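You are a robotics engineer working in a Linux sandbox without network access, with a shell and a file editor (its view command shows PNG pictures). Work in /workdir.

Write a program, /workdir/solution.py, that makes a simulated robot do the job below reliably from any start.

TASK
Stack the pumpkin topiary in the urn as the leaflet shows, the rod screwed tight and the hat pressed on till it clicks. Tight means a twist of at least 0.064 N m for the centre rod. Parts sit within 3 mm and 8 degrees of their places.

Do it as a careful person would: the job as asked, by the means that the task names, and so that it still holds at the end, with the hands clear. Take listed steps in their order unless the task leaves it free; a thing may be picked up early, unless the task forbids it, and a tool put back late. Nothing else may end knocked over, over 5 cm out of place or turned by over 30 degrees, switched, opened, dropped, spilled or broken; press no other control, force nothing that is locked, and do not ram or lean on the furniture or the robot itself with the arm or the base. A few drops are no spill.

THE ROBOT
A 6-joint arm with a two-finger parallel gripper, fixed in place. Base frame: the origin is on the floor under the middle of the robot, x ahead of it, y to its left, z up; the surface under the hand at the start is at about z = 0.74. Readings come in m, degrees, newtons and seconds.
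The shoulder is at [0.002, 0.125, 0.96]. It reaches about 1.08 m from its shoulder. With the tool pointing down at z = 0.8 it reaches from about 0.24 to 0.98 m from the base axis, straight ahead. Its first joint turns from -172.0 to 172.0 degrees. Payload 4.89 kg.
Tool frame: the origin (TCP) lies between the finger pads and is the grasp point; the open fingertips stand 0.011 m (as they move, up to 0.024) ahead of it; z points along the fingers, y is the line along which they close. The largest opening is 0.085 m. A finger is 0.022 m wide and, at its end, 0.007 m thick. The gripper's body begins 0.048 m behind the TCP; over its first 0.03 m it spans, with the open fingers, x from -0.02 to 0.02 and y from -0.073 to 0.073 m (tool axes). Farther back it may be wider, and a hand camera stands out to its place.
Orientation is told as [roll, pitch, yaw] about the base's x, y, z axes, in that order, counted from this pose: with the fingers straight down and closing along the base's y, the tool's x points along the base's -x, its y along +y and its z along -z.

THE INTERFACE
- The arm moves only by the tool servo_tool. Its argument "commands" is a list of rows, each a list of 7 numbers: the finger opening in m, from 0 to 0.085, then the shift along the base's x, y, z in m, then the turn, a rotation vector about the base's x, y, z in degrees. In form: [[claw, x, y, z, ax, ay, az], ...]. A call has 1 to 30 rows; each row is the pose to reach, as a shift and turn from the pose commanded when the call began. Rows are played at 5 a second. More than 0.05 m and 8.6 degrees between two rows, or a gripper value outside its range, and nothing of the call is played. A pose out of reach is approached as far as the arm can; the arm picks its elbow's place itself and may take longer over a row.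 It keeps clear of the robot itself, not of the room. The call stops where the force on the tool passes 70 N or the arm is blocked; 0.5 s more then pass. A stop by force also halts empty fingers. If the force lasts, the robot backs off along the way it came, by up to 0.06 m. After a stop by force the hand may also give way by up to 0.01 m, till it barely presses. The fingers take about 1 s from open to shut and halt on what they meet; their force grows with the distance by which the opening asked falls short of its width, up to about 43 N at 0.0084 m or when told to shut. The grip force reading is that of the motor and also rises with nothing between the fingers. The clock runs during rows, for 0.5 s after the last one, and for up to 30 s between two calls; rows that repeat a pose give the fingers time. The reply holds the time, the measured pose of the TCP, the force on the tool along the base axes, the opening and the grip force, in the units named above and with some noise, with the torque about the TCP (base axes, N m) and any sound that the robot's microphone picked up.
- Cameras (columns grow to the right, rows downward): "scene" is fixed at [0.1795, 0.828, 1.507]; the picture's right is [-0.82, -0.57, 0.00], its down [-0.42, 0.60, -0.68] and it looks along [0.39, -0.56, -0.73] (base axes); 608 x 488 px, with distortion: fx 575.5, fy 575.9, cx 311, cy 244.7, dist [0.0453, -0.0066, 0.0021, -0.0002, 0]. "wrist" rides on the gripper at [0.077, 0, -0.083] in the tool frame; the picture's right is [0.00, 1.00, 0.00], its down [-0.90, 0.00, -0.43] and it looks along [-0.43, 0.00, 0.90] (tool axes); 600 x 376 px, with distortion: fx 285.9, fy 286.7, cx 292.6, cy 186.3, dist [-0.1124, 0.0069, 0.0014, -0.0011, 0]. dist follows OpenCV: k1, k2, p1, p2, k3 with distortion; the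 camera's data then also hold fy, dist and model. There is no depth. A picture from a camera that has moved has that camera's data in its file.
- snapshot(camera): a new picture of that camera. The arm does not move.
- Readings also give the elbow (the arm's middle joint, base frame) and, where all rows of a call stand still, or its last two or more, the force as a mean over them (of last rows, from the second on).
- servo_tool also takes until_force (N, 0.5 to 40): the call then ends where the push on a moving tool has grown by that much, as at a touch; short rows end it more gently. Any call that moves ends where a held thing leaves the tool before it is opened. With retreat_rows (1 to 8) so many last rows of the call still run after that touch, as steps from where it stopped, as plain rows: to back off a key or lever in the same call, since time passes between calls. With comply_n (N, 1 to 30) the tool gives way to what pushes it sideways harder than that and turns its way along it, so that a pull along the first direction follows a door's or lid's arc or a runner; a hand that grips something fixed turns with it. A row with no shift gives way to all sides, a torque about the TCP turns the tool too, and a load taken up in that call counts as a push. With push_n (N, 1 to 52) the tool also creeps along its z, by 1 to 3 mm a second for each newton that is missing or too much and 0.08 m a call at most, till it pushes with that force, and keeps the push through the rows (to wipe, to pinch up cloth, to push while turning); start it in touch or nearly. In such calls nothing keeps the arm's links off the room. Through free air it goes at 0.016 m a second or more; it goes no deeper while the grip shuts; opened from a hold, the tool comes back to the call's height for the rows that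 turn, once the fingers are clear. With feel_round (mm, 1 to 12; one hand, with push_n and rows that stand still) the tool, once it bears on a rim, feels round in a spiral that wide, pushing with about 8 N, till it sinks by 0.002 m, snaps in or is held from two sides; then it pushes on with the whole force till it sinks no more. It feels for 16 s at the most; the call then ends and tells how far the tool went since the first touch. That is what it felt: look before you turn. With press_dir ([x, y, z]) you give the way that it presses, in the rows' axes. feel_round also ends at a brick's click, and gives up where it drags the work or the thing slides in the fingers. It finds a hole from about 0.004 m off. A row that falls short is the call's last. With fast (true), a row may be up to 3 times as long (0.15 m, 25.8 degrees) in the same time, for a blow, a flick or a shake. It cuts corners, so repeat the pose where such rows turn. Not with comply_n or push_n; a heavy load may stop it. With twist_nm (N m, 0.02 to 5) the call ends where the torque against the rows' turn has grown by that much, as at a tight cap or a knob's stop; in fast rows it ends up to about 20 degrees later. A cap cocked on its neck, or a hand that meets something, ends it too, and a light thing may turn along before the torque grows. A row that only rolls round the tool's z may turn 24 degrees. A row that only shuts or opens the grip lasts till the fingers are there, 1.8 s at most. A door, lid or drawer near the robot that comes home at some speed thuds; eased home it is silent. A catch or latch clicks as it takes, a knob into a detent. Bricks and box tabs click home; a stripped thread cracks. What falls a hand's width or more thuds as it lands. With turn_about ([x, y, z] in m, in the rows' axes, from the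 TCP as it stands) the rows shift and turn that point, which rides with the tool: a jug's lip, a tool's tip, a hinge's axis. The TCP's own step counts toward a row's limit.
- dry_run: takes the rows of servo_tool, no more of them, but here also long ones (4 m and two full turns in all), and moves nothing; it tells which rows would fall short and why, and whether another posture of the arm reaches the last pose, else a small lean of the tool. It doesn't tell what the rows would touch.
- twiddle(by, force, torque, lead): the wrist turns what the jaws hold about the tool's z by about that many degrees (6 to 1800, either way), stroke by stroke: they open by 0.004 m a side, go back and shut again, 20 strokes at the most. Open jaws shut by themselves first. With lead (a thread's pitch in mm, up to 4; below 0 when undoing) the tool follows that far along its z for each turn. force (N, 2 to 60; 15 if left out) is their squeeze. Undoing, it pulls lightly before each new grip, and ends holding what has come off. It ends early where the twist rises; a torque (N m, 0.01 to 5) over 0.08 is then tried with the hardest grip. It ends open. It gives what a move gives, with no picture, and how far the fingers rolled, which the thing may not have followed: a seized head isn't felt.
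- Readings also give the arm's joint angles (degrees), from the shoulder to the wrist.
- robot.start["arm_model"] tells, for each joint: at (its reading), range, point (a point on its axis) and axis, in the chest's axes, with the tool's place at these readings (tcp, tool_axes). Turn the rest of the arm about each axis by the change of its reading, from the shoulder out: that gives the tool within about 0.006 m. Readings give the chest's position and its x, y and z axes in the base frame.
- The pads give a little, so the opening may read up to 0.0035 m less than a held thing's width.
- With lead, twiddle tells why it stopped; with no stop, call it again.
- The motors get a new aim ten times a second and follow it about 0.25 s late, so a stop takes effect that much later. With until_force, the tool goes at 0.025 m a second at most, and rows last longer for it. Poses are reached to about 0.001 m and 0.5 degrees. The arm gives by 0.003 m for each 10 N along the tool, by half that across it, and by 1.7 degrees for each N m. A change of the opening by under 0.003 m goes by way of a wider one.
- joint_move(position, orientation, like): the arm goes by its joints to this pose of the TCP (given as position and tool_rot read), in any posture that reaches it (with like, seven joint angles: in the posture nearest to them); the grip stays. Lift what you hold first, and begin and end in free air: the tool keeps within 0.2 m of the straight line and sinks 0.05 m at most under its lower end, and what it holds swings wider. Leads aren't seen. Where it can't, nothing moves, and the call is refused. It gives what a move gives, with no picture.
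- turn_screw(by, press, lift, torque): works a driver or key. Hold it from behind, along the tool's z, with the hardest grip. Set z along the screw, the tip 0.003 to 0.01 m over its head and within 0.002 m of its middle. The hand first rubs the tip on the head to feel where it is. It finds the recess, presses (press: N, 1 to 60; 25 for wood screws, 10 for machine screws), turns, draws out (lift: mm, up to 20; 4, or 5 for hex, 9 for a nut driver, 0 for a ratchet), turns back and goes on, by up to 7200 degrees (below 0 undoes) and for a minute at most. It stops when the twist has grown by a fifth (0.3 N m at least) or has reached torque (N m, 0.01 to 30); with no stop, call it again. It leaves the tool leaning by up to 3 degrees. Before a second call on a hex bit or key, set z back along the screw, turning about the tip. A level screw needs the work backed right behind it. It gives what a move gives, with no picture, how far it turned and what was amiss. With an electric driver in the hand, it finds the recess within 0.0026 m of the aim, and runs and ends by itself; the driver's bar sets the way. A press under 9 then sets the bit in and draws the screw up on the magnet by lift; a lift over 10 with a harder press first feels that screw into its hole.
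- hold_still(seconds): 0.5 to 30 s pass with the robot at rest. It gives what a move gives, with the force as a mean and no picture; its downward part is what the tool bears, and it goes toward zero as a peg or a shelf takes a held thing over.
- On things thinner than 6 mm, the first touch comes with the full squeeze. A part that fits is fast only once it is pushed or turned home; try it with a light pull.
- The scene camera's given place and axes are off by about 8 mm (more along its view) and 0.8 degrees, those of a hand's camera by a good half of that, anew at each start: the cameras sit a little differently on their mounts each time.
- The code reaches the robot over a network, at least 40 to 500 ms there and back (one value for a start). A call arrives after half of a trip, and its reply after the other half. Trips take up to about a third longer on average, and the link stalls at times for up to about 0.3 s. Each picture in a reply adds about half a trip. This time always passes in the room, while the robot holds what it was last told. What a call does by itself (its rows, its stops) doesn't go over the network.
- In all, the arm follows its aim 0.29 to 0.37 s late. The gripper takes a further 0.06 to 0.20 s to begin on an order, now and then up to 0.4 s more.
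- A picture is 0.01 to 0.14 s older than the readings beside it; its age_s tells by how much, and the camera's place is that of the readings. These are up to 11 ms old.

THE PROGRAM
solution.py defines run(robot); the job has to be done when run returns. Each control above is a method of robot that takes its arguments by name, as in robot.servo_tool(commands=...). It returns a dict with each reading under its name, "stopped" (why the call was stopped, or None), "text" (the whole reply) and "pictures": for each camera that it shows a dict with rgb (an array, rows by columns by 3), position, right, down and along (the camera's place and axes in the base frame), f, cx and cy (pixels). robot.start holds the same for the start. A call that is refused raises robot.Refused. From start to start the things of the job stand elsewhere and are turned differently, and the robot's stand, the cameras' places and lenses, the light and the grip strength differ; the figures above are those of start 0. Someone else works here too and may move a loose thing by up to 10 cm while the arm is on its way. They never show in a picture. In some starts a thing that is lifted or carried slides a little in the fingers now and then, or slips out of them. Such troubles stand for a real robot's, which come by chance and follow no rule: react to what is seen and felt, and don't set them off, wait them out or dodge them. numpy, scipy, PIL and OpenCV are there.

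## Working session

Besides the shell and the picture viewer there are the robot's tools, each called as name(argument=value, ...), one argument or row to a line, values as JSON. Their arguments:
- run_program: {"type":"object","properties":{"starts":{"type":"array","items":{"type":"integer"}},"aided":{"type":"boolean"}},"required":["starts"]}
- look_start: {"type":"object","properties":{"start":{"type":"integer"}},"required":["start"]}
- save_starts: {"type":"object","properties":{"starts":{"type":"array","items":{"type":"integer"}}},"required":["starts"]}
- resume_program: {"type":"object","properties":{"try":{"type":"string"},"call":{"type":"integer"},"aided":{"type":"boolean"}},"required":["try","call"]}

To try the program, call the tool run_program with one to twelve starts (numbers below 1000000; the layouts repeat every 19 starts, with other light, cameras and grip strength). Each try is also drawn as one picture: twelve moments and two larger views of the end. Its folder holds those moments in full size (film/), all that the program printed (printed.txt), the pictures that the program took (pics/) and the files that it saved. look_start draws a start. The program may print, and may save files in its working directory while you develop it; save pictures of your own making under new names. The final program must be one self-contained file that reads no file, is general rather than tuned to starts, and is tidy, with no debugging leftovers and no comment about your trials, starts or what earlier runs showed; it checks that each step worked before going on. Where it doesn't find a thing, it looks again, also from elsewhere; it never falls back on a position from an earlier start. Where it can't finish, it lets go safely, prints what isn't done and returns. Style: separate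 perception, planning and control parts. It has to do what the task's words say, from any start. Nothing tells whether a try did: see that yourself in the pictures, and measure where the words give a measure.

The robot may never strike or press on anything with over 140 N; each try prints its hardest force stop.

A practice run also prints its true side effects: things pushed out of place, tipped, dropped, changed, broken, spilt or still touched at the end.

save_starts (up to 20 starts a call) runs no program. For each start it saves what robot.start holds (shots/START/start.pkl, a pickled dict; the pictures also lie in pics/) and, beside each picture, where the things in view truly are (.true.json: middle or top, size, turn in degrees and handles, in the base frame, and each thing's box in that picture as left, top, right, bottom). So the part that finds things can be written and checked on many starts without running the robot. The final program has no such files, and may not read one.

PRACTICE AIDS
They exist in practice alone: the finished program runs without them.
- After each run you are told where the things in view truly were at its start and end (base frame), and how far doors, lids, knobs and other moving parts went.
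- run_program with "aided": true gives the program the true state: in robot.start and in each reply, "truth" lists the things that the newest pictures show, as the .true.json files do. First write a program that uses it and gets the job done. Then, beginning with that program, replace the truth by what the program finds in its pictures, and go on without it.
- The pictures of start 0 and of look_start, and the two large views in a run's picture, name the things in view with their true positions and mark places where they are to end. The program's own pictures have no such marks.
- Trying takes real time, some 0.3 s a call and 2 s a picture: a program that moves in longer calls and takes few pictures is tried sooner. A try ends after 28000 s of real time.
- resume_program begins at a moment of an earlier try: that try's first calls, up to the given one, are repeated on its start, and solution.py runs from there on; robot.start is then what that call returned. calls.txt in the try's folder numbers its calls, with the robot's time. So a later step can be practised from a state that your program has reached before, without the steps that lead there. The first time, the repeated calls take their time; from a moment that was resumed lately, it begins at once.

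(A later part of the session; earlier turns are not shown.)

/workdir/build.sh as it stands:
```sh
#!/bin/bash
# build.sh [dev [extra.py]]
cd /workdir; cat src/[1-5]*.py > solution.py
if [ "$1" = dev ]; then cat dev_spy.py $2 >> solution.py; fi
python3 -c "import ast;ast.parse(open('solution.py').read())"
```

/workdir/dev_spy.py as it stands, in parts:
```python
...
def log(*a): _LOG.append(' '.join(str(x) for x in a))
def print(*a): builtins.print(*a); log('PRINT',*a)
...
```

run_program(
  starts=[0,3,7,12],
  aided=true,
)

```text
start 0: the program ran to its end; ended at 446 s after 321 calls; force stops 0; side effects: none; picture: runs/046_start0/film.png
truly, at the start (base frame, m): granite urn middle [0.598, 0.268, 0.781], turned 44.0 degrees; large bored pumpkin middle [0.387, 0.292, 0.76], turned 104.0 degrees; leaf collar middle [0.535, 0.598, 0.744], turned -42.0 degrees; medium bored pumpkin middle [0.559, 0.11, 0.761], turned -59.0 degrees; leaf collar middle [0.616, 0.473, 0.748], turned 74.0 degrees; small bored pumpkin middle [0.661, 0.119, 0.759], turned 178.0 degrees; centre rod middle [0.635, 0.415, 0.814], turned -90.0 degrees; witch hat middle [0.401, 0.508, 0.768], turned 54.0 degrees; trimming tray middle [0.58, 0.45, 0.752], turned -90.0 degrees
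truly, at the end (base frame, m): granite urn middle [0.598, 0.268, 0.781], turned 44.0 degrees; large bored pumpkin middle [0.598, 0.384, 0.768], turned 132.0 degrees; leaf collar middle [0.535, 0.598, 0.744], turned -42.0 degrees; medium bored pumpkin middle [0.738, 0.008, 0.757], turned -136.0 degrees; leaf collar middle [0.616, 0.473, 0.748], turned 74.0 degrees; small bored pumpkin middle [0.646, 0.323, 0.761], turned -59.0 degrees; centre rod middle [0.635, 0.415, 0.814], turned -91.0 degrees; witch hat middle [0.504, 0.413, 0.757], turned -39.0 degrees; pumpkin tray middle [0.593, 0.073, 0.746], turned -93.0 degrees; topiary leaflet middle [0.854, 0.255, 0.873], turned -87.0 degrees; purple t-shirt middle [0.732, -0.155, 0.776], its own corners (two of the hem, then the upper outer ends) [[0.732, -0.075, 0.742], [0.743, -0.148, 0.742], [0.64, -0.202, 0.741], [0.815, -0.1, 0.741]], the middle of its top edge [0.719, -0.237, 0.745], 19% lying open
large 0.94>180@0.760 r0.17; medium 0.91>90@0.765 r0.15; witch 0.91>0@0.772 r0.17; large 0.99>180@0.760 r0.09; small 0.96>0@0.755 r0.16; witch 0.88>0@0.772 r0.14; large 0.99>0@0.760 r0.14; small 0.99>67@0.761 r0.07; large 0.92>0@0.760 r0.13; witch 0.89>0@0.772 r0.14; large 0.97>180@0.764 r0.13; witch 0.98>115@0.757 r0.17; large 0.89>161@0.768 r0.12

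start 3: the program ran to its end; ended at 636 s after 617 calls; force stops 0; side effects: tp large on the floor; picture: runs/046_start3/film.png
truly, at the start (base frame, m): granite urn middle [0.308, -0.552, 0.781], turned -119.0 degrees; large bored pumpkin middle [0.125, -0.824, 0.76], turned -125.0 degrees; leaf collar middle [0.328, -0.812, 0.744], turned 176.0 degrees; medium bored pumpkin middle [0.108, -0.435, 0.757], turned -63.0 degrees; leaf collar middle [0.285, -0.667, 0.744], turned 91.0 degrees; small bored pumpkin middle [0.25, -0.809, 0.755], turned 68.0 degrees; centre rod middle [0.456, -0.729, 0.814], turned 173.0 degrees; witch hat middle [0.477, -0.63, 0.772], turned -151.0 degrees
truly, at the end (base frame, m): granite urn middle [0.308, -0.552, 0.781], turned -119.0 degrees; large bored pumpkin middle [0.757, 0.145, 0.02], turned -41.0 degrees; leaf collar middle [0.328, -0.812, 0.744], turned 176.0 degrees; medium bored pumpkin middle [0.282, -0.626, 0.761], turned -109.0 degrees; leaf collar middle [0.281, -0.67, 0.744], turned 89.0 degrees; small bored pumpkin middle [0.403, -0.554, 0.755], turned 115.0 degrees; centre rod middle [0.456, -0.729, 0.814], turned 173.0 degrees; witch hat middle [0.449, -0.623, 0.776], turned -156.0 degrees; pumpkin tray middle [0.12, -0.68, 0.746], turned -180.0 degrees; purple t-shirt middle [-0.105, -0.832, 0.776], its own corners (two of the hem, then the upper outer ends) [[-0.025, -0.832, 0.742], [-0.098, -0.843, 0.742], [-0.152, -0.74, 0.741], [-0.05, -0.915, 0.741]], the middle of its top edge [-0.187, -0.819, 0.745], 19% lying open
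Trying again: the fingers cannot get at the purple pumpkin.
Trying again: the fingers cannot get at the purple pumpkin.
Trying again: the fingers cannot get at the purple pumpkin.
Trying again: the fingers cannot get at the purple pumpkin.
Trying again: the fingers cannot get at the purple pumpkin.
Trying again: the fingers cannot get at the purple pumpkin.
Trying again: the arm did not get to where it was sent.
Trying again: the orange pumpkin is not to be seen.
Trying again: the orange pumpkin is not to be seen.
Trying again: the orange pumpkin is not to be seen.
Trying again: the orange pumpkin is not to be seen.
Trying again: the orange pumpkin is not to be seen.
large 0.99>180@0.760 r0.38; medium 0.96>144@0.762 r0.08; witch 0.95>10@0.776 r0.15; small 0.94>0@0.755 r0.09; large 0.99>0@0.760 r0.09; small:nofetch; large 0.93>180@0.760 r0.34; large 0.89>0@0.760 r0.31; large 0.87>180@0.020 r0.83; large:nofetch

start 7: the program ran to its end; ended at 374 s after 349 calls; force stops 0; side effects: tp medium on the floor; picture: runs/046_start7/film.png
truly, at the start (base frame, m): granite urn middle [0.687, 0.415, 0.781], turned -169.0 degrees; large bored pumpkin middle [0.679, 0.228, 0.765], turned -13.0 degrees; leaf collar middle [0.545, 0.482, 0.744], turned 18.0 degrees; medium bored pumpkin middle [0.402, 0.379, 0.757], turned 157.0 degrees; leaf collar middle [0.472, 0.754, 0.744], turned 79.0 degrees; small bored pumpkin middle [0.517, 0.327, 0.755], turned 51.0 degrees; centre rod middle [0.635, 0.565, 0.814], turned -90.0 degrees; witch hat middle [0.635, 0.632, 0.772], turned 132.0 degrees; pumpkin tray middle [0.597, 0.205, 0.746], turned -100.0 degrees; topiary leaflet middle [0.875, 0.41, 0.873], turned -90.0 degrees; purple t-shirt middle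 [0.732, -0.005, 0.776], its own corners (two of the hem, then the upper outer ends) [[0.732, 0.075, 0.742], [0.743, 0.002, 0.742], [0.64, -0.052, 0.741], [0.815, 0.05, 0.741]], the middle of its top edge [0.719, -0.087, 0.745], 19% lying open; trimming tray middle [0.58, 0.6, 0.752], turned -90.0 degrees
truly, at the end (base frame, m): granite urn middle [0.687, 0.415, 0.781], turned -169.0 degrees; large bored pumpkin middle [0.584, 0.473, 0.764], turned 64.0 degrees; leaf collar middle [0.545, 0.482, 0.744], turned 18.0 degrees; leaf collar middle [0.472, 0.754, 0.744], turned 79.0 degrees; small bored pumpkin middle [0.528, 0.323, 0.758], turned 114.0 degrees; centre rod middle [0.635, 0.565, 0.814], turned -90.0 degrees; witch hat middle [0.53, 0.555, 0.757], turned -90.0 degrees; purple t-shirt middle [0.732, -0.005, 0.776], its own corners (two of the hem, then the upper outer ends) [[0.732, 0.075, 0.742], [0.743, 0.002, 0.742], [0.64, -0.052, 0.741], [0.815, 0.05, 0.741]], the middle of its top edge [0.719, -0.087, 0.745], 19% lying open; pumpkin tray middle [0.597, 0.205, 0.746], turned -99.0 degrees
Trying again: the white pumpkin is not to be seen.
Trying again: the white pumpkin is not to be seen.
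Trying again: the white pumpkin is not to be seen.
Trying again: the white pumpkin is not to be seen.
Trying again: the white pumpkin is not to be seen.
Trying again: the white pumpkin is not to be seen.
large 0.91>158@0.764 r0.12; small 0.90>0@0.755 r0.13; witch 0.93>0@0.772 r0.23; medium 0.99>180@0.017 r2.86; small 0.90>18@0.758 r0.18; witch 1.05>115@0.757 r0.21; medium:nofetch

start 12: the program ran to its end; ended at 411 s after 417 calls; force stops 0; side effects: tp small on the floor; picture: runs/046_start12/film.png
truly, at the start (base frame, m): granite urn middle [0.355, -0.569, 0.781], turned 62.0 degrees; large bored pumpkin middle [0.227, -0.773, 0.76], turned -157.0 degrees; leaf collar middle [0.32, -0.761, 0.744], turned -161.0 degrees; medium bored pumpkin middle [0.125, -0.552, 0.761], turned -107.0 degrees; leaf collar middle [0.591, -0.619, 0.748], turned 90.0 degrees; small bored pumpkin middle [0.234, -0.548, 0.759], turned 91.0 degrees; centre rod middle [0.515, -0.685, 0.814], turned -180.0 degrees; witch hat middle [0.442, -0.76, 0.768], turned -135.0 degrees; purple t-shirt middle [-0.055, -0.782, 0.776], its own corners (two of the hem, then the upper outer ends) [[0.025, -0.782, 0.742], [-0.048, -0.793, 0.742], [-0.102, -0.69, 0.741], [0.0, -0.865, 0.741]], the middle of its top edge [-0.137, -0.769, 0.745], 19% lying open; pumpkin tray middle [0.176, -0.629, 0.746], turned 180.0 degrees
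truly, at the end (base frame, m): granite urn middle [0.355, -0.569, 0.781], turned 62.0 degrees; large bored pumpkin middle [0.312, -0.637, 0.768], turned 33.0 degrees; leaf collar middle [0.32, -0.761, 0.744], turned -161.0 degrees; medium bored pumpkin middle [0.354, -0.57, 0.827], turned 41.0 degrees; leaf collar middle [0.591, -0.619, 0.748], turned 90.0 degrees; centre rod middle [0.515, -0.685, 0.814], turned -180.0 degrees; witch hat middle [0.279, -0.671, 0.76], turned -95.0 degrees; pumpkin tray middle [0.176, -0.629, 0.746], turned 180.0 degrees; purple t-shirt middle [-0.055, -0.782, 0.776], its own corners (two of the hem, then the upper outer ends) [[0.025, -0.782, 0.742], [-0.048, -0.793, 0.742], [-0.102, -0.69, 0.741], [0.0, -0.865, 0.741]], the middle of its top edge [-0.137, -0.769, 0.745], 19% lying open; topiary leaflet middle [0.36, -0.925, 0.873], turned -180.0 degrees
Trying again: the white pumpkin is no longer where it was.
Trying again: the purple pumpkin is not to be seen.
Trying again: the purple pumpkin is not to be seen.
Trying again: the purple pumpkin is not to be seen.
Trying again: the purple pumpkin is not to be seen.
Trying again: the purple pumpkin is not to be seen.
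Trying again: the purple pumpkin is not to be seen.
large 0.99>0@0.760 r0.27; medium 0.89>0@0.761 r0.15; small 0.96>180@0.015 r0.55; witch 0.98>101@0.760 r0.11; medium 0.88>0@0.761 r0.13; small:nofetch; large 0.97>77@0.768 r0.08; medium 0.92>180@0.757 r0.39; medium 0.97>180@0.827 r0.00
```

```bash
cd /workdir; ./build.sh; python3 - <<'E'
import glob,re,numpy as np
N=0
for f in sorted(sum([glob.glob(f'/workdir/runs/{r}_start*/log.txt') for r in ('018','019','025','031','038','044','045')],[])):
    ev=[];N+=1
    for l in open(f):
        if l.startswith('M measure_held'):
            m=re.findall(r'\[([^\]]*)\]',l)
            if len(m)<3: continue
            mv,err=np.array(m[1].split(),float),np.array(m[2].split(),float)
            true=mv-err; tt=float(re.search(r'truetilt (\d+)',l).group(1))
            if np.linalg.norm(true)>2.6 or 3<tt<177: ev.append(l.split()[2]+str(true.round(1))+' t%d'%tt)
        if 'slipped' in l: ev.append('OUT '+l.split()[4])
    if ev: print(f[14:26],'; '.join(ev)[:200])
print(N)
E
```

```text
018_start11/ leaf[-1.6 -2.2 -3. ] t2; purple[-2.2 -2.6  6.3] t4
018_start25/ centre[-0.1 -0.3 -3.5] t0; centre[ 0.3 -0.1 -3.2] t0
018_start5/l leaf[ 1.8 -2.4 -2.6] t3; OUT leaf
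019_start29/ witch[-0.8 -5.9 -4.9] t1; witch[-1.   1.6 -3.4] t3
019_start32/ leaf[-3.2 -3.7 -2.7] t5
019_start33/ white[2.2 0.2 1.6] t1; purple[0.8 1.5 2. ] t0; purple[-1.1 -0.7  2.4] t1
025_start40/ OUT leaf
025_start42/ leaf[ 0.4  0.3 -5.2] t3
025_start9/l OUT leaf
031_start134 white[-0.8 -3.4  5.3] t2
031_start39/ orange[-1.6 -0.1  9.1] t1; orange[3.1 1.  8.4] t2
038_start5/l white[1.  1.1 4.5] t2; witch[-0.1 -0.2  2.7] t0; witch[ 0.  -0.4  2.7] t0
038_start53/ leaf[-0.6 -0.1 -3.5] t3; leaf[-0.6  0.3  2.7] t0; leaf[-0.5  0.1 -3.1] t2; OUT leaf
044_start60/ orange[1.3 4.6 4.1] t0
044_start61/ OUT leaf
044_start64/ orange[-0.6 -0.1  0.8] t4; white[ 0.3 -1.2  2.6] t0
045_start61/ orange[-1.7 -3.9  2.1] t2; OUT purple; witch[-0.1 -0.4 -3.7] t0
045_start71/ centre[ 0.3  0.8 -2.6] t0; witch[-1.3 -0.1  2.6] t0
045_start79/ orange[1.4 4.6 0.3] t0
045_start81/ leaf[ 0.5  0.  -4.2] t2
84
```

```bash
cd /workdir && ./build.sh && python3 tmp/lint.py && cp -r src tmp/src_v7 && cp solution.py tmp/solution_v7.py && grep -n -i "spy\|pickle\|open(\|truth\|start [0-9]\|trial\|debug\|todo" solution.py; md5sum solution.py
```

```text
long measure 44
long path 35
once: ['run']
undefined: set()
1964
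43b6cd43ae0813ebecffbf1d922e0271  solution.py
```

run_program(
  starts=[200,201,202,203,204,205,206,207,208,209,210,211],
)

```text
start 200: the program ran to its end; ended at 574 s after 311 calls; force stops 0; side effects: none; picture: runs/047_start200/film.png
truly, at the start (base frame, m): granite urn middle [0.561, 0.273, 0.781], turned -149.0 degrees; large bored pumpkin middle [0.713, 0.157, 0.76], turned -95.0 degrees; leaf collar middle [0.544, 0.411, 0.748], turned -112.0 degrees; medium bored pumpkin middle [0.559, 0.076, 0.761], turned -38.0 degrees; leaf collar middle [0.702, 0.314, 0.744], turned -88.0 degrees; small bored pumpkin middle [0.412, 0.247, 0.755], turned -31.0 degrees; centre rod middle [0.635, 0.415, 0.814], turned -90.0 degrees; witch hat middle [0.478, 0.598, 0.768], turned -3.0 degrees; pumpkin tray middle [0.58, 0.07, 0.746], turned -90.0 degrees; purple t-shirt middle [0.732, -0.155, 0.776], its own corners (two of the hem, then the upper outer ends) [[0.732, -0.075, 0.742], [0.743, -0.147, 0.742], [0.64, -0.202, 0.741], [0.815, -0.1, 0.741]], the middle of its top edge [0.719, -0.237, 0.745], 19% lying open; topiary leaflet middle [0.863, 0.238, 0.873], turned -90.0 degrees
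truly, at the end (base frame, m): granite urn middle [0.561, 0.273, 0.781], turned -149.0 degrees; large bored pumpkin middle [0.561, 0.273, 0.83], turned -106.0 degrees; leaf collar middle [0.561, 0.273, 0.854], turned -106.0 degrees; medium bored pumpkin middle [0.561, 0.273, 0.876], turned -60.0 degrees; leaf collar middle [0.561, 0.273, 0.898], turned -98.0 degrees; witch hat middle [0.561, 0.273, 0.962], turned -1.0 degrees; pumpkin tray middle [0.58, 0.07, 0.746], turned -90.0 degrees
Trying again: the leaf collar slipped out of the fingers.
Trying again: the purple pumpkin slipped out of the fingers.
Done: the rod is tight, all parts are stacked on it, and the hat has clicked.

start 201: the program ran to its end; ended at 563 s after 282 calls; force stops 0; side effects: none; picture: runs/047_start201/film.png
truly, at the start (base frame, m): granite urn middle [0.269, -0.675, 0.781], turned 94.0 degrees; large bored pumpkin middle [0.276, -0.791, 0.76], turned -132.0 degrees; leaf collar middle [0.39, -0.502, 0.744], turned -91.0 degrees; medium bored pumpkin middle [0.089, -0.73, 0.761], turned 47.0 degrees; leaf collar middle [0.6, -0.637, 0.744], turned -70.0 degrees; small bored pumpkin middle [0.105, -0.617, 0.759], turned -11.0 degrees; centre rod middle [0.415, -0.735, 0.814], turned -180.0 degrees; witch hat middle [0.511, -0.819, 0.768], turned 171.0 degrees; purple t-shirt middle [-0.155, -0.832, 0.776], its own corners (two of the hem, then the upper outer ends) [[-0.075, -0.832, 0.742], [-0.148, -0.843, 0.742], [-0.202, -0.74, 0.741], [-0.1, -0.915, 0.741]], the middle of its top edge [-0.237, -0.819, 0.745], 19% lying open; pumpkin tray middle [0.065, -0.677, 0.746], turned -174.0 degrees
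truly, at the end (base frame, m): granite urn middle [0.269, -0.675, 0.781], turned 94.0 degrees; large bored pumpkin middle [0.268, -0.675, 0.83], turned -132.0 degrees; leaf collar middle [0.269, -0.675, 0.854], turned -87.0 degrees; medium bored pumpkin middle [0.269, -0.675, 0.876], turned 93.0 degrees; leaf collar middle [0.269, -0.675, 0.898], turned -87.0 degrees; small bored pumpkin middle [0.269, -0.676, 0.918], turned 3.0 degrees; witch hat middle [0.269, -0.675, 0.962], turned 171.0 degrees
Done: the rod is tight, all parts are stacked on it, and the hat has clicked.

start 202: the program ran to its end; ended at 569 s after 289 calls; force stops 0; side effects: none; picture: runs/047_start202/film.png
truly, at the start (base frame, m): granite urn middle [0.355, -0.569, 0.781], turned 62.0 degrees; large bored pumpkin middle [0.227, -0.773, 0.76], turned -157.0 degrees; leaf collar middle [0.32, -0.761, 0.744], turned -161.0 degrees; medium bored pumpkin middle [0.125, -0.552, 0.761], turned -107.0 degrees; leaf collar middle [0.591, -0.619, 0.748], turned 90.0 degrees; small bored pumpkin middle [0.234, -0.548, 0.759], turned 91.0 degrees; centre rod middle [0.515, -0.685, 0.814], turned -180.0 degrees; witch hat middle [0.442, -0.76, 0.768], turned -135.0 degrees
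truly, at the end (base frame, m): granite urn middle [0.355, -0.569, 0.781], turned 62.0 degrees; large bored pumpkin middle [0.356, -0.57, 0.83], turned -164.0 degrees; leaf collar middle [0.355, -0.569, 0.854], turned -164.0 degrees; medium bored pumpkin middle [0.356, -0.569, 0.876], turned -164.0 degrees; leaf collar middle [0.356, -0.569, 0.898], turned 106.0 degrees; small bored pumpkin middle [0.355, -0.569, 0.918], turned 106.0 degrees; witch hat middle [0.355, -0.569, 0.962], turned -135.0 degrees
Done: the rod is tight, all parts are stacked on it, and the hat has clicked.

start 203: the program ran to its end; ended at 594 s after 327 calls; force stops 0; side effects: none; picture: runs/047_start203/film.png
truly, at the start (base frame, m): granite urn middle [0.36, -0.66, 0.781], turned -180.0 degrees; large bored pumpkin middle [0.286, -0.553, 0.76], turned -27.0 degrees; leaf collar middle [0.609, -0.666, 0.748], turned -10.0 degrees; medium bored pumpkin middle [0.193, -0.552, 0.757], turned 175.0 degrees; leaf collar middle [0.384, -0.517, 0.744], turned 104.0 degrees; small bored pumpkin middle [0.321, -0.769, 0.755], turned 143.0 degrees; centre rod middle [0.549, -0.727, 0.814], turned -176.0 degrees; witch hat middle [0.438, -0.779, 0.768], turned -7.0 degrees
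truly, at the end (base frame, m): granite urn middle [0.36, -0.66, 0.781], turned 180.0 degrees; large bored pumpkin middle [0.36, -0.66, 0.83], turned -47.0 degrees; leaf collar middle [0.36, -0.661, 0.898], turned -47.0 degrees; medium bored pumpkin middle [0.359, -0.66, 0.876], turned -137.0 degrees; leaf collar middle [0.359, -0.66, 0.854], turned 88.0 degrees; small bored pumpkin middle [0.36, -0.66, 0.918], turned 133.0 degrees; witch hat middle [0.36, -0.66, 0.962], turned -7.0 degrees
Trying again: the fingers shut to 0 mm, which does not suit the leaf collar.
Done: the rod is tight, all parts are stacked on it, and the hat has clicked.

start 204: the program ran to its end; ended at 694 s after 404 calls; force stops 0; side effects: none; picture: runs/047_start204/film.png
truly, at the start (base frame, m): granite urn middle [0.349, -0.701, 0.781], turned -166.0 degrees; large bored pumpkin middle [0.18, -0.71, 0.764], turned 153.0 degrees; leaf collar middle [0.629, -0.541, 0.744], turned 111.0 degrees; medium bored pumpkin middle [0.122, -0.61, 0.761], turned -136.0 degrees; leaf collar middle [0.519, -0.487, 0.744], turned -160.0 degrees; small bored pumpkin middle [0.327, -0.509, 0.755], turned 54.0 degrees; centre rod middle [0.515, -0.735, 0.814], turned -180.0 degrees; witch hat middle [0.601, -0.629, 0.772], turned 21.0 degrees
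truly, at the end (base frame, m): granite urn middle [0.348, -0.701, 0.781], turned -166.0 degrees; large bored pumpkin middle [0.348, -0.701, 0.83], turned 101.0 degrees; leaf collar middle [0.348, -0.701, 0.898], turned 57.0 degrees; medium bored pumpkin middle [0.349, -0.701, 0.876], turned -79.0 degrees; leaf collar middle [0.348, -0.7, 0.854], turned -169.0 degrees; small bored pumpkin middle [0.348, -0.7, 0.918], turned -124.0 degrees; witch hat middle [0.348, -0.701, 0.962], turned 21.0 degrees
Trying again: the leaf collar slipped out of the fingers.
Trying again: the purple pumpkin slipped out of the fingers.
Trying again: the purple pumpkin slipped out of the fingers.
Done: the rod is tight, all parts are stacked on it, and the hat has clicked.

start 205: the program ran to its end; ended at 491 s after 282 calls; force stops 0; side effects: none; picture: runs/047_start205/film.png
truly, at the start (base frame, m): granite urn middle [0.582, 0.342, 0.781], turned -169.0 degrees; large bored pumpkin middle [0.463, 0.281, 0.76], turned -68.0 degrees; leaf collar middle [0.46, 0.705, 0.744], turned 28.0 degrees; medium bored pumpkin middle [0.643, 0.143, 0.761], turned 76.0 degrees; leaf collar middle [0.461, 0.383, 0.744], turned -115.0 degrees; small bored pumpkin middle [0.692, 0.394, 0.755], turned 101.0 degrees; centre rod middle [0.637, 0.51, 0.814], turned -86.0 degrees; witch hat middle [0.517, 0.577, 0.772], turned -119.0 degrees
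truly, at the end (base frame, m): granite urn middle [0.582, 0.342, 0.781], turned -169.0 degrees; large bored pumpkin middle [0.582, 0.341, 0.83], turned -80.0 degrees; leaf collar middle [0.583, 0.342, 0.898], turned 9.0 degrees; medium bored pumpkin middle [0.582, 0.341, 0.876], turned 100.0 degrees; leaf collar middle [0.582, 0.342, 0.854], turned -125.0 degrees; small bored pumpkin middle [0.582, 0.341, 0.918], turned 100.0 degrees; witch hat middle [0.582, 0.342, 0.962], turned -117.0 degrees; pumpkin tray middle [0.577, 0.141, 0.746], turned -93.0 degrees
Done: the rod is tight, all parts are stacked on it, and the hat has clicked.

start 206: the program ran to its end; ended at 692 s after 339 calls; force stops 0; side effects: none; picture: runs/047_start206/film.png
truly, at the start (base frame, m): granite urn middle [0.315, -0.605, 0.781], turned 101.0 degrees; large bored pumpkin middle [0.352, -0.766, 0.76], turned -117.0 degrees; leaf collar middle [0.489, -0.831, 0.744], turned -54.0 degrees; medium bored pumpkin middle [0.058, -0.516, 0.757], turned -179.0 degrees; leaf collar middle [0.504, -0.549, 0.744], turned -39.0 degrees; small bored pumpkin middle [0.251, -0.789, 0.755], turned -103.0 degrees; centre rod middle [0.465, -0.735, 0.814], turned -180.0 degrees; witch hat middle [0.629, -0.67, 0.768], turned -86.0 degrees
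truly, at the end (base frame, m): granite urn middle [0.315, -0.605, 0.781], turned 101.0 degrees; large bored pumpkin middle [0.315, -0.606, 0.83], turned -125.0 degrees; leaf collar middle [0.314, -0.606, 0.898], turned -170.0 degrees; medium bored pumpkin middle [0.314, -0.606, 0.876], turned -171.0 degrees; leaf collar middle [0.314, -0.605, 0.854], turned -35.0 degrees; small bored pumpkin middle [0.315, -0.606, 0.918], turned -125.0 degrees; witch hat middle [0.315, -0.605, 0.962], turned -86.0 degrees
Trying again: the leaf collar slipped out of the fingers.
Done: the rod is tight, all parts are stacked on it, and the hat has clicked.

start 207: the program ran to its end; ended at 579 s after 292 calls; force stops 0; side effects: none; picture: runs/047_start207/film.png
truly, at the start (base frame, m): granite urn middle [0.356, 0.561, 0.781], turned -77.0 degrees; large bored pumpkin middle [0.57, 0.692, 0.764], turned 102.0 degrees; leaf collar middle [0.005, 0.615, 0.744], turned 10.0 degrees; medium bored pumpkin middle [0.499, 0.653, 0.761], turned -179.0 degrees; leaf collar middle [0.357, 0.766, 0.744], turned -70.0 degrees; small bored pumpkin middle [0.447, 0.818, 0.755], turned 175.0 degrees; centre rod middle [0.185, 0.735, 0.814], turned 0.0 degrees; witch hat middle [0.205, 0.65, 0.772], turned -84.0 degrees
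truly, at the end (base frame, m): granite urn middle [0.356, 0.561, 0.781], turned -77.0 degrees; large bored pumpkin middle [0.356, 0.561, 0.83], turned 100.0 degrees; leaf collar middle [0.356, 0.562, 0.898], turned 11.0 degrees; medium bored pumpkin middle [0.357, 0.561, 0.876], turned -169.0 degrees; leaf collar middle [0.355, 0.561, 0.854], turned -80.0 degrees; small bored pumpkin middle [0.356, 0.561, 0.918], turned -169.0 degrees; witch hat middle [0.356, 0.561, 0.962], turned -84.0 degrees
Done: the rod is tight, all parts are stacked on it, and the hat has clicked.

start 208: the program ran to its end; ended at 544 s after 322 calls; force stops 0; side effects: none; picture: runs/047_start208/film.png
truly, at the start (base frame, m): granite urn middle [0.373, -0.52, 0.781], turned -79.0 degrees; large bored pumpkin middle [0.41, -0.708, 0.76], turned 168.0 degrees; leaf collar middle [0.486, -0.436, 0.744], turned -116.0 degrees; medium bored pumpkin middle [0.205, -0.446, 0.757], turned -35.0 degrees; leaf collar middle [0.316, -0.703, 0.744], turned 4.0 degrees; small bored pumpkin middle [0.133, -0.627, 0.759], turned 138.0 degrees; centre rod middle [0.515, -0.685, 0.814], turned -180.0 degrees; witch hat middle [0.513, -0.582, 0.772], turned -9.0 degrees
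truly, at the end (base frame, m): granite urn middle [0.355, -0.467, 0.781], turned -79.0 degrees; large bored pumpkin middle [0.355, -0.468, 0.83], turned 148.0 degrees; leaf collar middle [0.356, -0.467, 0.854], turned -122.0 degrees; medium bored pumpkin middle [0.355, -0.468, 0.876], turned -42.0 degrees; leaf collar middle [0.356, -0.467, 0.898], turned 13.0 degrees; witch hat middle [0.355, -0.467, 0.962], turned -9.0 degrees
Trying again: the views of the urn do not agree.
Done: the rod is tight, all parts are stacked on it, and the hat has clicked.

start 209: the program ran to its end; ended at 498 s after 302 calls; force stops 0; side effects: none; picture: runs/047_start209/film.png
truly, at the start (base frame, m): granite urn middle [0.598, 0.269, 0.781], turned 44.0 degrees; large bored pumpkin middle [0.387, 0.292, 0.76], turned 104.0 degrees; leaf collar middle [0.535, 0.599, 0.744], turned -42.0 degrees; medium bored pumpkin middle [0.559, 0.11, 0.761], turned -59.0 degrees; leaf collar middle [0.616, 0.473, 0.748], turned 74.0 degrees; small bored pumpkin middle [0.661, 0.119, 0.759], turned 178.0 degrees; centre rod middle [0.635, 0.415, 0.814], turned -90.0 degrees; witch hat middle [0.401, 0.508, 0.768], turned 54.0 degrees; trimming tray middle [0.58, 0.45, 0.752], turned -90.0 degrees; pumpkin tray middle [0.593, 0.073, 0.746], turned -93.0 degrees; topiary leaflet middle [0.854, 0.255, 0.873], turned -86.0 degrees
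truly, at the end (base frame, m): granite urn middle [0.598, 0.269, 0.781], turned 44.0 degrees; large bored pumpkin middle [0.598, 0.268, 0.83], turned 88.0 degrees; leaf collar middle [0.598, 0.269, 0.898], turned -47.0 degrees; medium bored pumpkin middle [0.598, 0.269, 0.876], turned -47.0 degrees; leaf collar middle [0.599, 0.269, 0.854], turned 88.0 degrees; small bored pumpkin middle [0.598, 0.269, 0.918], turned 174.0 degrees; witch hat middle [0.598, 0.269, 0.962], turned 54.0 degrees; pumpkin tray middle [0.593, 0.073, 0.746], turned -93.0 degrees
Trying again: the purple pumpkin is no longer where it was.
Done: the rod is tight, all parts are stacked on it, and the hat has clicked.

start 210: the program ran to its end; ended at 497 s after 301 calls; force stops 0; side effects: none; picture: runs/047_start210/film.png
truly, at the start (base frame, m): granite urn middle [0.249, -0.553, 0.781], turned -60.0 degrees; large bored pumpkin middle [0.122, -0.604, 0.764], turned -82.0 degrees; leaf collar middle [0.315, -0.724, 0.744], turned 64.0 degrees; medium bored pumpkin middle [-0.076, -0.597, 0.757], turned -6.0 degrees; leaf collar middle [0.434, -0.661, 0.748], turned 47.0 degrees; small bored pumpkin middle [0.132, -0.722, 0.759], turned 113.0 degrees; centre rod middle [0.415, -0.735, 0.814], turned -180.0 degrees; witch hat middle [0.222, -0.786, 0.768], turned -56.0 degrees
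truly, at the end (base frame, m): granite urn middle [0.249, -0.553, 0.781], turned -60.0 degrees; large bored pumpkin middle [0.248, -0.553, 0.83], turned -62.0 degrees; leaf collar middle [0.249, -0.553, 0.854], turned 73.0 degrees; medium bored pumpkin middle [0.248, -0.553, 0.876], turned -17.0 degrees; leaf collar middle [0.249, -0.552, 0.898], turned 28.0 degrees; small bored pumpkin middle [0.249, -0.553, 0.918], turned 118.0 degrees; witch hat middle [0.249, -0.553, 0.962], turned -56.0 degrees
Trying again: the purple pumpkin is no longer where it was.
Done: the rod is tight, all parts are stacked on it, and the hat has clicked.

start 211: the program ran to its end; ended at 590 s after 663 calls; force stops 0; side effects: none; picture: runs/047_start211/film.png
truly, at the start (base frame, m): granite urn middle [0.221, -0.591, 0.781], turned 179.0 degrees; large bored pumpkin middle [0.01, -0.422, 0.76], turned -150.0 degrees; leaf collar middle [0.508, -0.541, 0.744], turned -100.0 degrees; medium bored pumpkin middle [0.154, -0.755, 0.757], turned 117.0 degrees; leaf collar middle [0.268, -0.736, 0.744], turned 67.0 degrees; small bored pumpkin middle [-0.121, -0.51, 0.755], turned 46.0 degrees; centre rod middle [0.365, -0.685, 0.814], turned -180.0 degrees; witch hat middle [0.397, -0.609, 0.772], turned 33.0 degrees; pumpkin tray middle [0.009, -0.637, 0.746], turned 178.0 degrees; trimming tray middle [0.4, -0.63, 0.752], turned -180.0 degrees; topiary leaflet middle [0.197, -0.92, 0.873], turned -178.0 degrees
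truly, at the end (base frame, m): granite urn middle [0.221, -0.591, 0.781], turned 179.0 degrees; large bored pumpkin middle [0.221, -0.591, 0.83], turned -138.0 degrees; leaf collar middle [0.221, -0.591, 0.898], turned -93.0 degrees; medium bored pumpkin middle [0.22, -0.59, 0.876], turned 132.0 degrees; leaf collar middle [0.221, -0.591, 0.854], turned 87.0 degrees; small bored pumpkin middle [0.221, -0.591, 0.918], turned 42.0 degrees; witch hat middle [0.221, -0.591, 0.962], turned 32.0 degrees; trimming tray middle [0.4, -0.63, 0.752], turned -180.0 degrees
Done: the rod is tight, all parts are stacked on it, and the hat has clicked.
```

View /workdir/runs/047_start200/film.png

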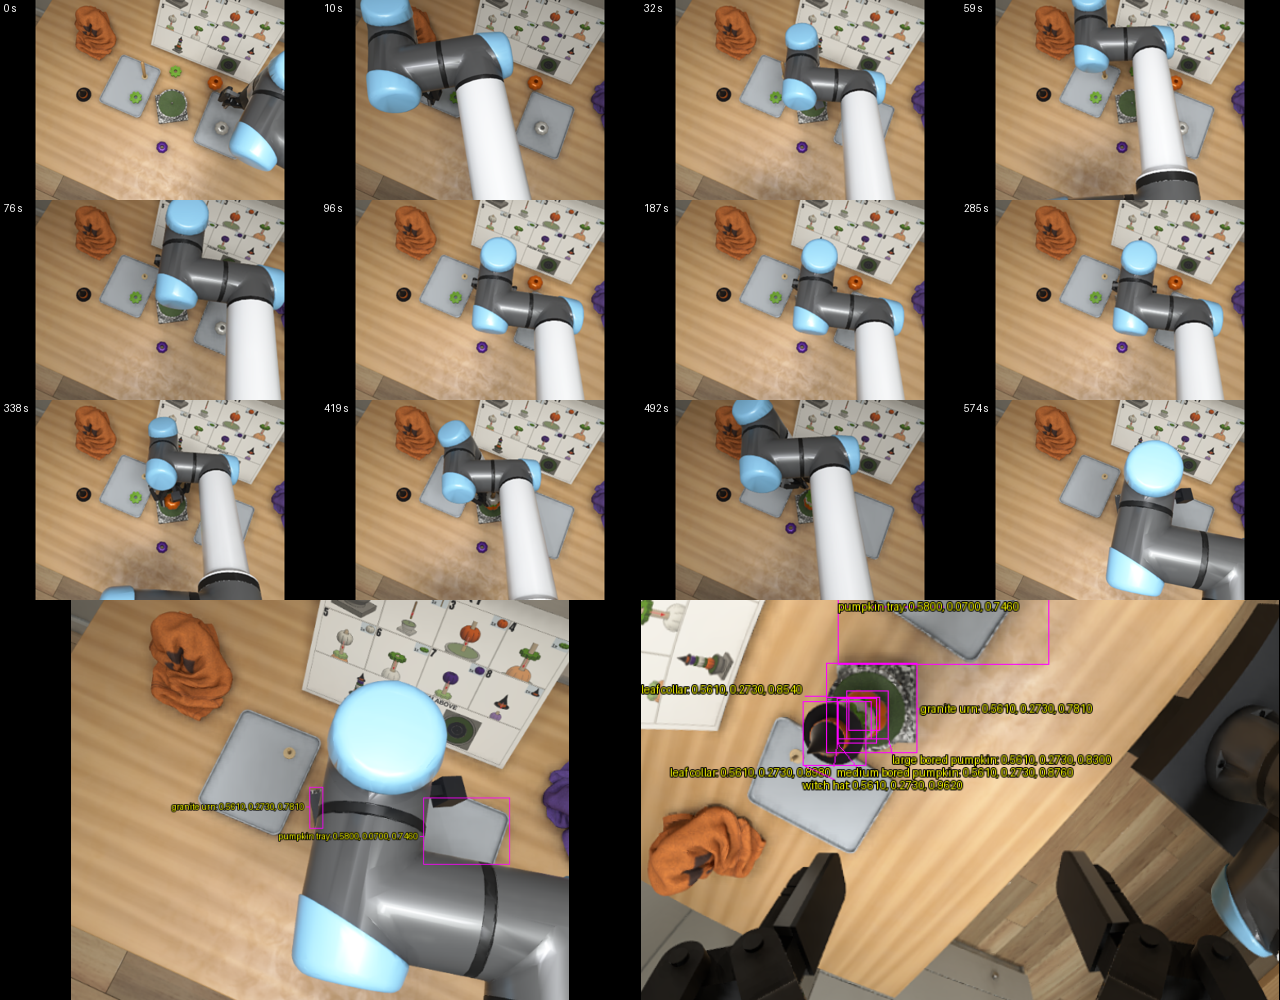

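```bash
cd /workdir; ls runs/047_start200 runs/047_start200/film; ls runs/047_start200/pics | tail -4; cat runs/047_start200/printed.txt
```

```text
runs/047_start200:
calls.txt
film
film.png
pics
printed.txt
solution.py

runs/047_start200/film:
00_0s.png
01_10s.png
02_32s.png
03_59s.png
04_76s.png
05_96s.png
06_187s.png
07_285s.png
08_338s.png
09_419s.png
10_492s.png
11_574s.png
333_wrist.json
333_wrist.png
341_wrist.json
341_wrist.png
Trying again: the leaf collar slipped out of the fingers.
Trying again: the purple pumpkin slipped out of the fingers.
Done: the rod is tight, all parts are stacked on it, and the hat has clicked.
```

```bash
cd /workdir && cat > tmp/last.py <<'E'
import sys,glob,cv2,numpy as np
rows=[]
for d in sys.argv[1:]:
    f=sorted(glob.glob(f'/workdir/runs/{d}/pics/*_wrist.png'))
    ims=[cv2.imread(x)[0:300,150:450] for x in (f[-6],f[-2],f[-1])]
    cv2.putText(ims[0],d,(4,16),0,.5,(0,255,255),1); rows.append(np.hstack(ims))
cv2.imwrite('/workdir/tmp/last.png',np.vstack(rows))
E
python3 tmp/last.py 047_start200 047_start208
```

```text
(no output)
```

View /workdir/tmp/last.png

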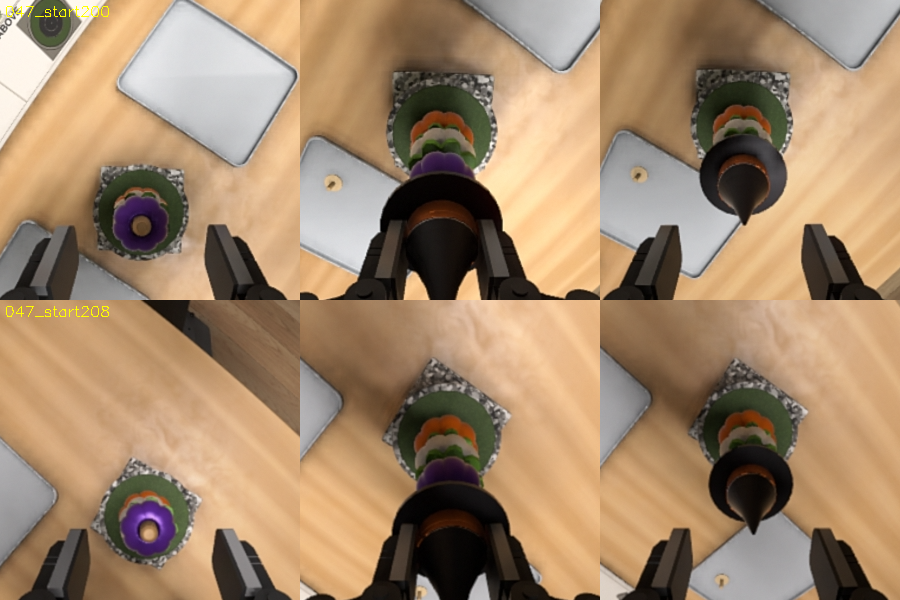

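```bash
cd /workdir && ./build.sh dev; for s in 200 204 206; do echo $s; python3 - <<E
import glob,json,numpy as np
L=open('/workdir/runs/047_start$s/calls.txt').read().split('\n')
print([l for l in L if len(l.split())>4][:8])
E
done
```

```text
200
[]
204
[]
206
[]
```

run_program(
  starts=[200,204,206],
  aided=true,
)

```text
start 200: the program ran to its end; ended at 756 s after 482 calls; force stops 0; side effects: tp small on the floor; picture: runs/048_start200/film.png
truly, at the start (base frame, m): granite urn middle [0.561, 0.273, 0.781], turned -149.0 degrees; large bored pumpkin middle [0.713, 0.157, 0.76], turned -95.0 degrees; leaf collar middle [0.544, 0.411, 0.748], turned -112.0 degrees; medium bored pumpkin middle [0.559, 0.076, 0.761], turned -38.0 degrees; leaf collar middle [0.702, 0.314, 0.744], turned -88.0 degrees; small bored pumpkin middle [0.412, 0.247, 0.755], turned -31.0 degrees; centre rod middle [0.635, 0.415, 0.814], turned -90.0 degrees; witch hat middle [0.478, 0.598, 0.768], turned -3.0 degrees; pumpkin tray middle [0.58, 0.07, 0.746], turned -90.0 degrees; purple t-shirt middle [0.732, -0.155, 0.776], its own corners (two of the hem, then the upper outer ends) [[0.732, -0.075, 0.742], [0.743, -0.147, 0.742], [0.64, -0.202, 0.741], [0.815, -0.1, 0.741]], the middle of its top edge [0.719, -0.237, 0.745], 19% lying open; topiary leaflet middle [0.863, 0.238, 0.873], turned -90.0 degrees
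truly, at the end (base frame, m): granite urn middle [0.561, 0.273, 0.781], turned -149.0 degrees; large bored pumpkin middle [0.561, 0.274, 0.83], turned -106.0 degrees; leaf collar middle [0.561, 0.273, 0.854], turned -106.0 degrees; medium bored pumpkin middle [0.561, 0.274, 0.876], turned -16.0 degrees; leaf collar middle [0.561, 0.273, 0.898], turned -107.0 degrees; centre rod middle [0.561, 0.273, 0.878], turned 49.0 degrees; witch hat middle [0.478, 0.598, 0.768], turned -3.0 degrees; purple t-shirt middle [0.732, -0.155, 0.776], its own corners (two of the hem, then the upper outer ends) [[0.732, -0.075, 0.742], [0.743, -0.147, 0.742], [0.64, -0.202, 0.741], [0.815, -0.1, 0.741]], the middle of its top edge [0.719, -0.237, 0.745], 19% lying open; pumpkin tray middle [0.58, 0.07, 0.746], turned -90.0 degrees
Trying again: the purple pumpkin slipped out of the fingers.
Trying again: the purple pumpkin does not go over the end of its pin.
While getting clear: the purple pumpkin slipped out of the fingers.
Trying again: the purple pumpkin is not to be seen.
Trying again: the purple pumpkin is not to be seen.
Trying again: the purple pumpkin is not to be seen.
Trying again: the purple pumpkin is not to be seen.
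Stopped: no success in 6 attempts. Not done: the purple pumpkin is not on its place; the witch hat is not on its place.

start 204: the program ran to its end; ended at 566 s after 293 calls; force stops 0; side effects: none; picture: runs/048_start204/film.png
truly, at the start (base frame, m): granite urn middle [0.349, -0.701, 0.781], turned -166.0 degrees; large bored pumpkin middle [0.18, -0.71, 0.764], turned 153.0 degrees; leaf collar middle [0.629, -0.541, 0.744], turned 111.0 degrees; medium bored pumpkin middle [0.122, -0.61, 0.761], turned -136.0 degrees; leaf collar middle [0.519, -0.487, 0.744], turned -160.0 degrees; small bored pumpkin middle [0.327, -0.509, 0.755], turned 54.0 degrees; centre rod middle [0.515, -0.735, 0.814], turned -180.0 degrees; witch hat middle [0.601, -0.629, 0.772], turned 21.0 degrees
truly, at the end (base frame, m): granite urn middle [0.349, -0.701, 0.781], turned -166.0 degrees; large bored pumpkin middle [0.348, -0.701, 0.83], turned 101.0 degrees; leaf collar middle [0.348, -0.701, 0.898], turned 101.0 degrees; medium bored pumpkin middle [0.349, -0.7, 0.876], turned -79.0 degrees; leaf collar middle [0.349, -0.702, 0.854], turned -169.0 degrees; small bored pumpkin middle [0.349, -0.702, 0.918], turned 56.0 degrees; witch hat middle [0.349, -0.701, 0.962], turned 35.0 degrees
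Done: the rod is tight, all parts are stacked on it, and the hat has clicked.

start 206: the program ran to its end; ended at 622 s after 285 calls; force stops 0; side effects: none; picture: runs/048_start206/film.png
truly, at the start (base frame, m): granite urn middle [0.315, -0.605, 0.781], turned 101.0 degrees; large bored pumpkin middle [0.352, -0.766, 0.76], turned -117.0 degrees; leaf collar middle [0.489, -0.831, 0.744], turned -54.0 degrees; medium bored pumpkin middle [0.058, -0.516, 0.757], turned -179.0 degrees; leaf collar middle [0.504, -0.549, 0.744], turned -39.0 degrees; small bored pumpkin middle [0.251, -0.789, 0.755], turned -103.0 degrees; centre rod middle [0.465, -0.735, 0.814], turned -180.0 degrees; witch hat middle [0.629, -0.67, 0.768], turned -86.0 degrees
truly, at the end (base frame, m): granite urn middle [0.315, -0.605, 0.781], turned 101.0 degrees; large bored pumpkin middle [0.315, -0.606, 0.83], turned -125.0 degrees; leaf collar middle [0.315, -0.606, 0.898], turned -35.0 degrees; medium bored pumpkin middle [0.315, -0.605, 0.876], turned -170.0 degrees; leaf collar middle [0.315, -0.605, 0.854], turned -35.0 degrees; small bored pumpkin middle [0.314, -0.606, 0.918], turned -125.0 degrees; witch hat middle [0.315, -0.605, 0.962], turned -86.0 degrees
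Done: the rod is tight, all parts are stacked on it, and the hat has clicked.
```

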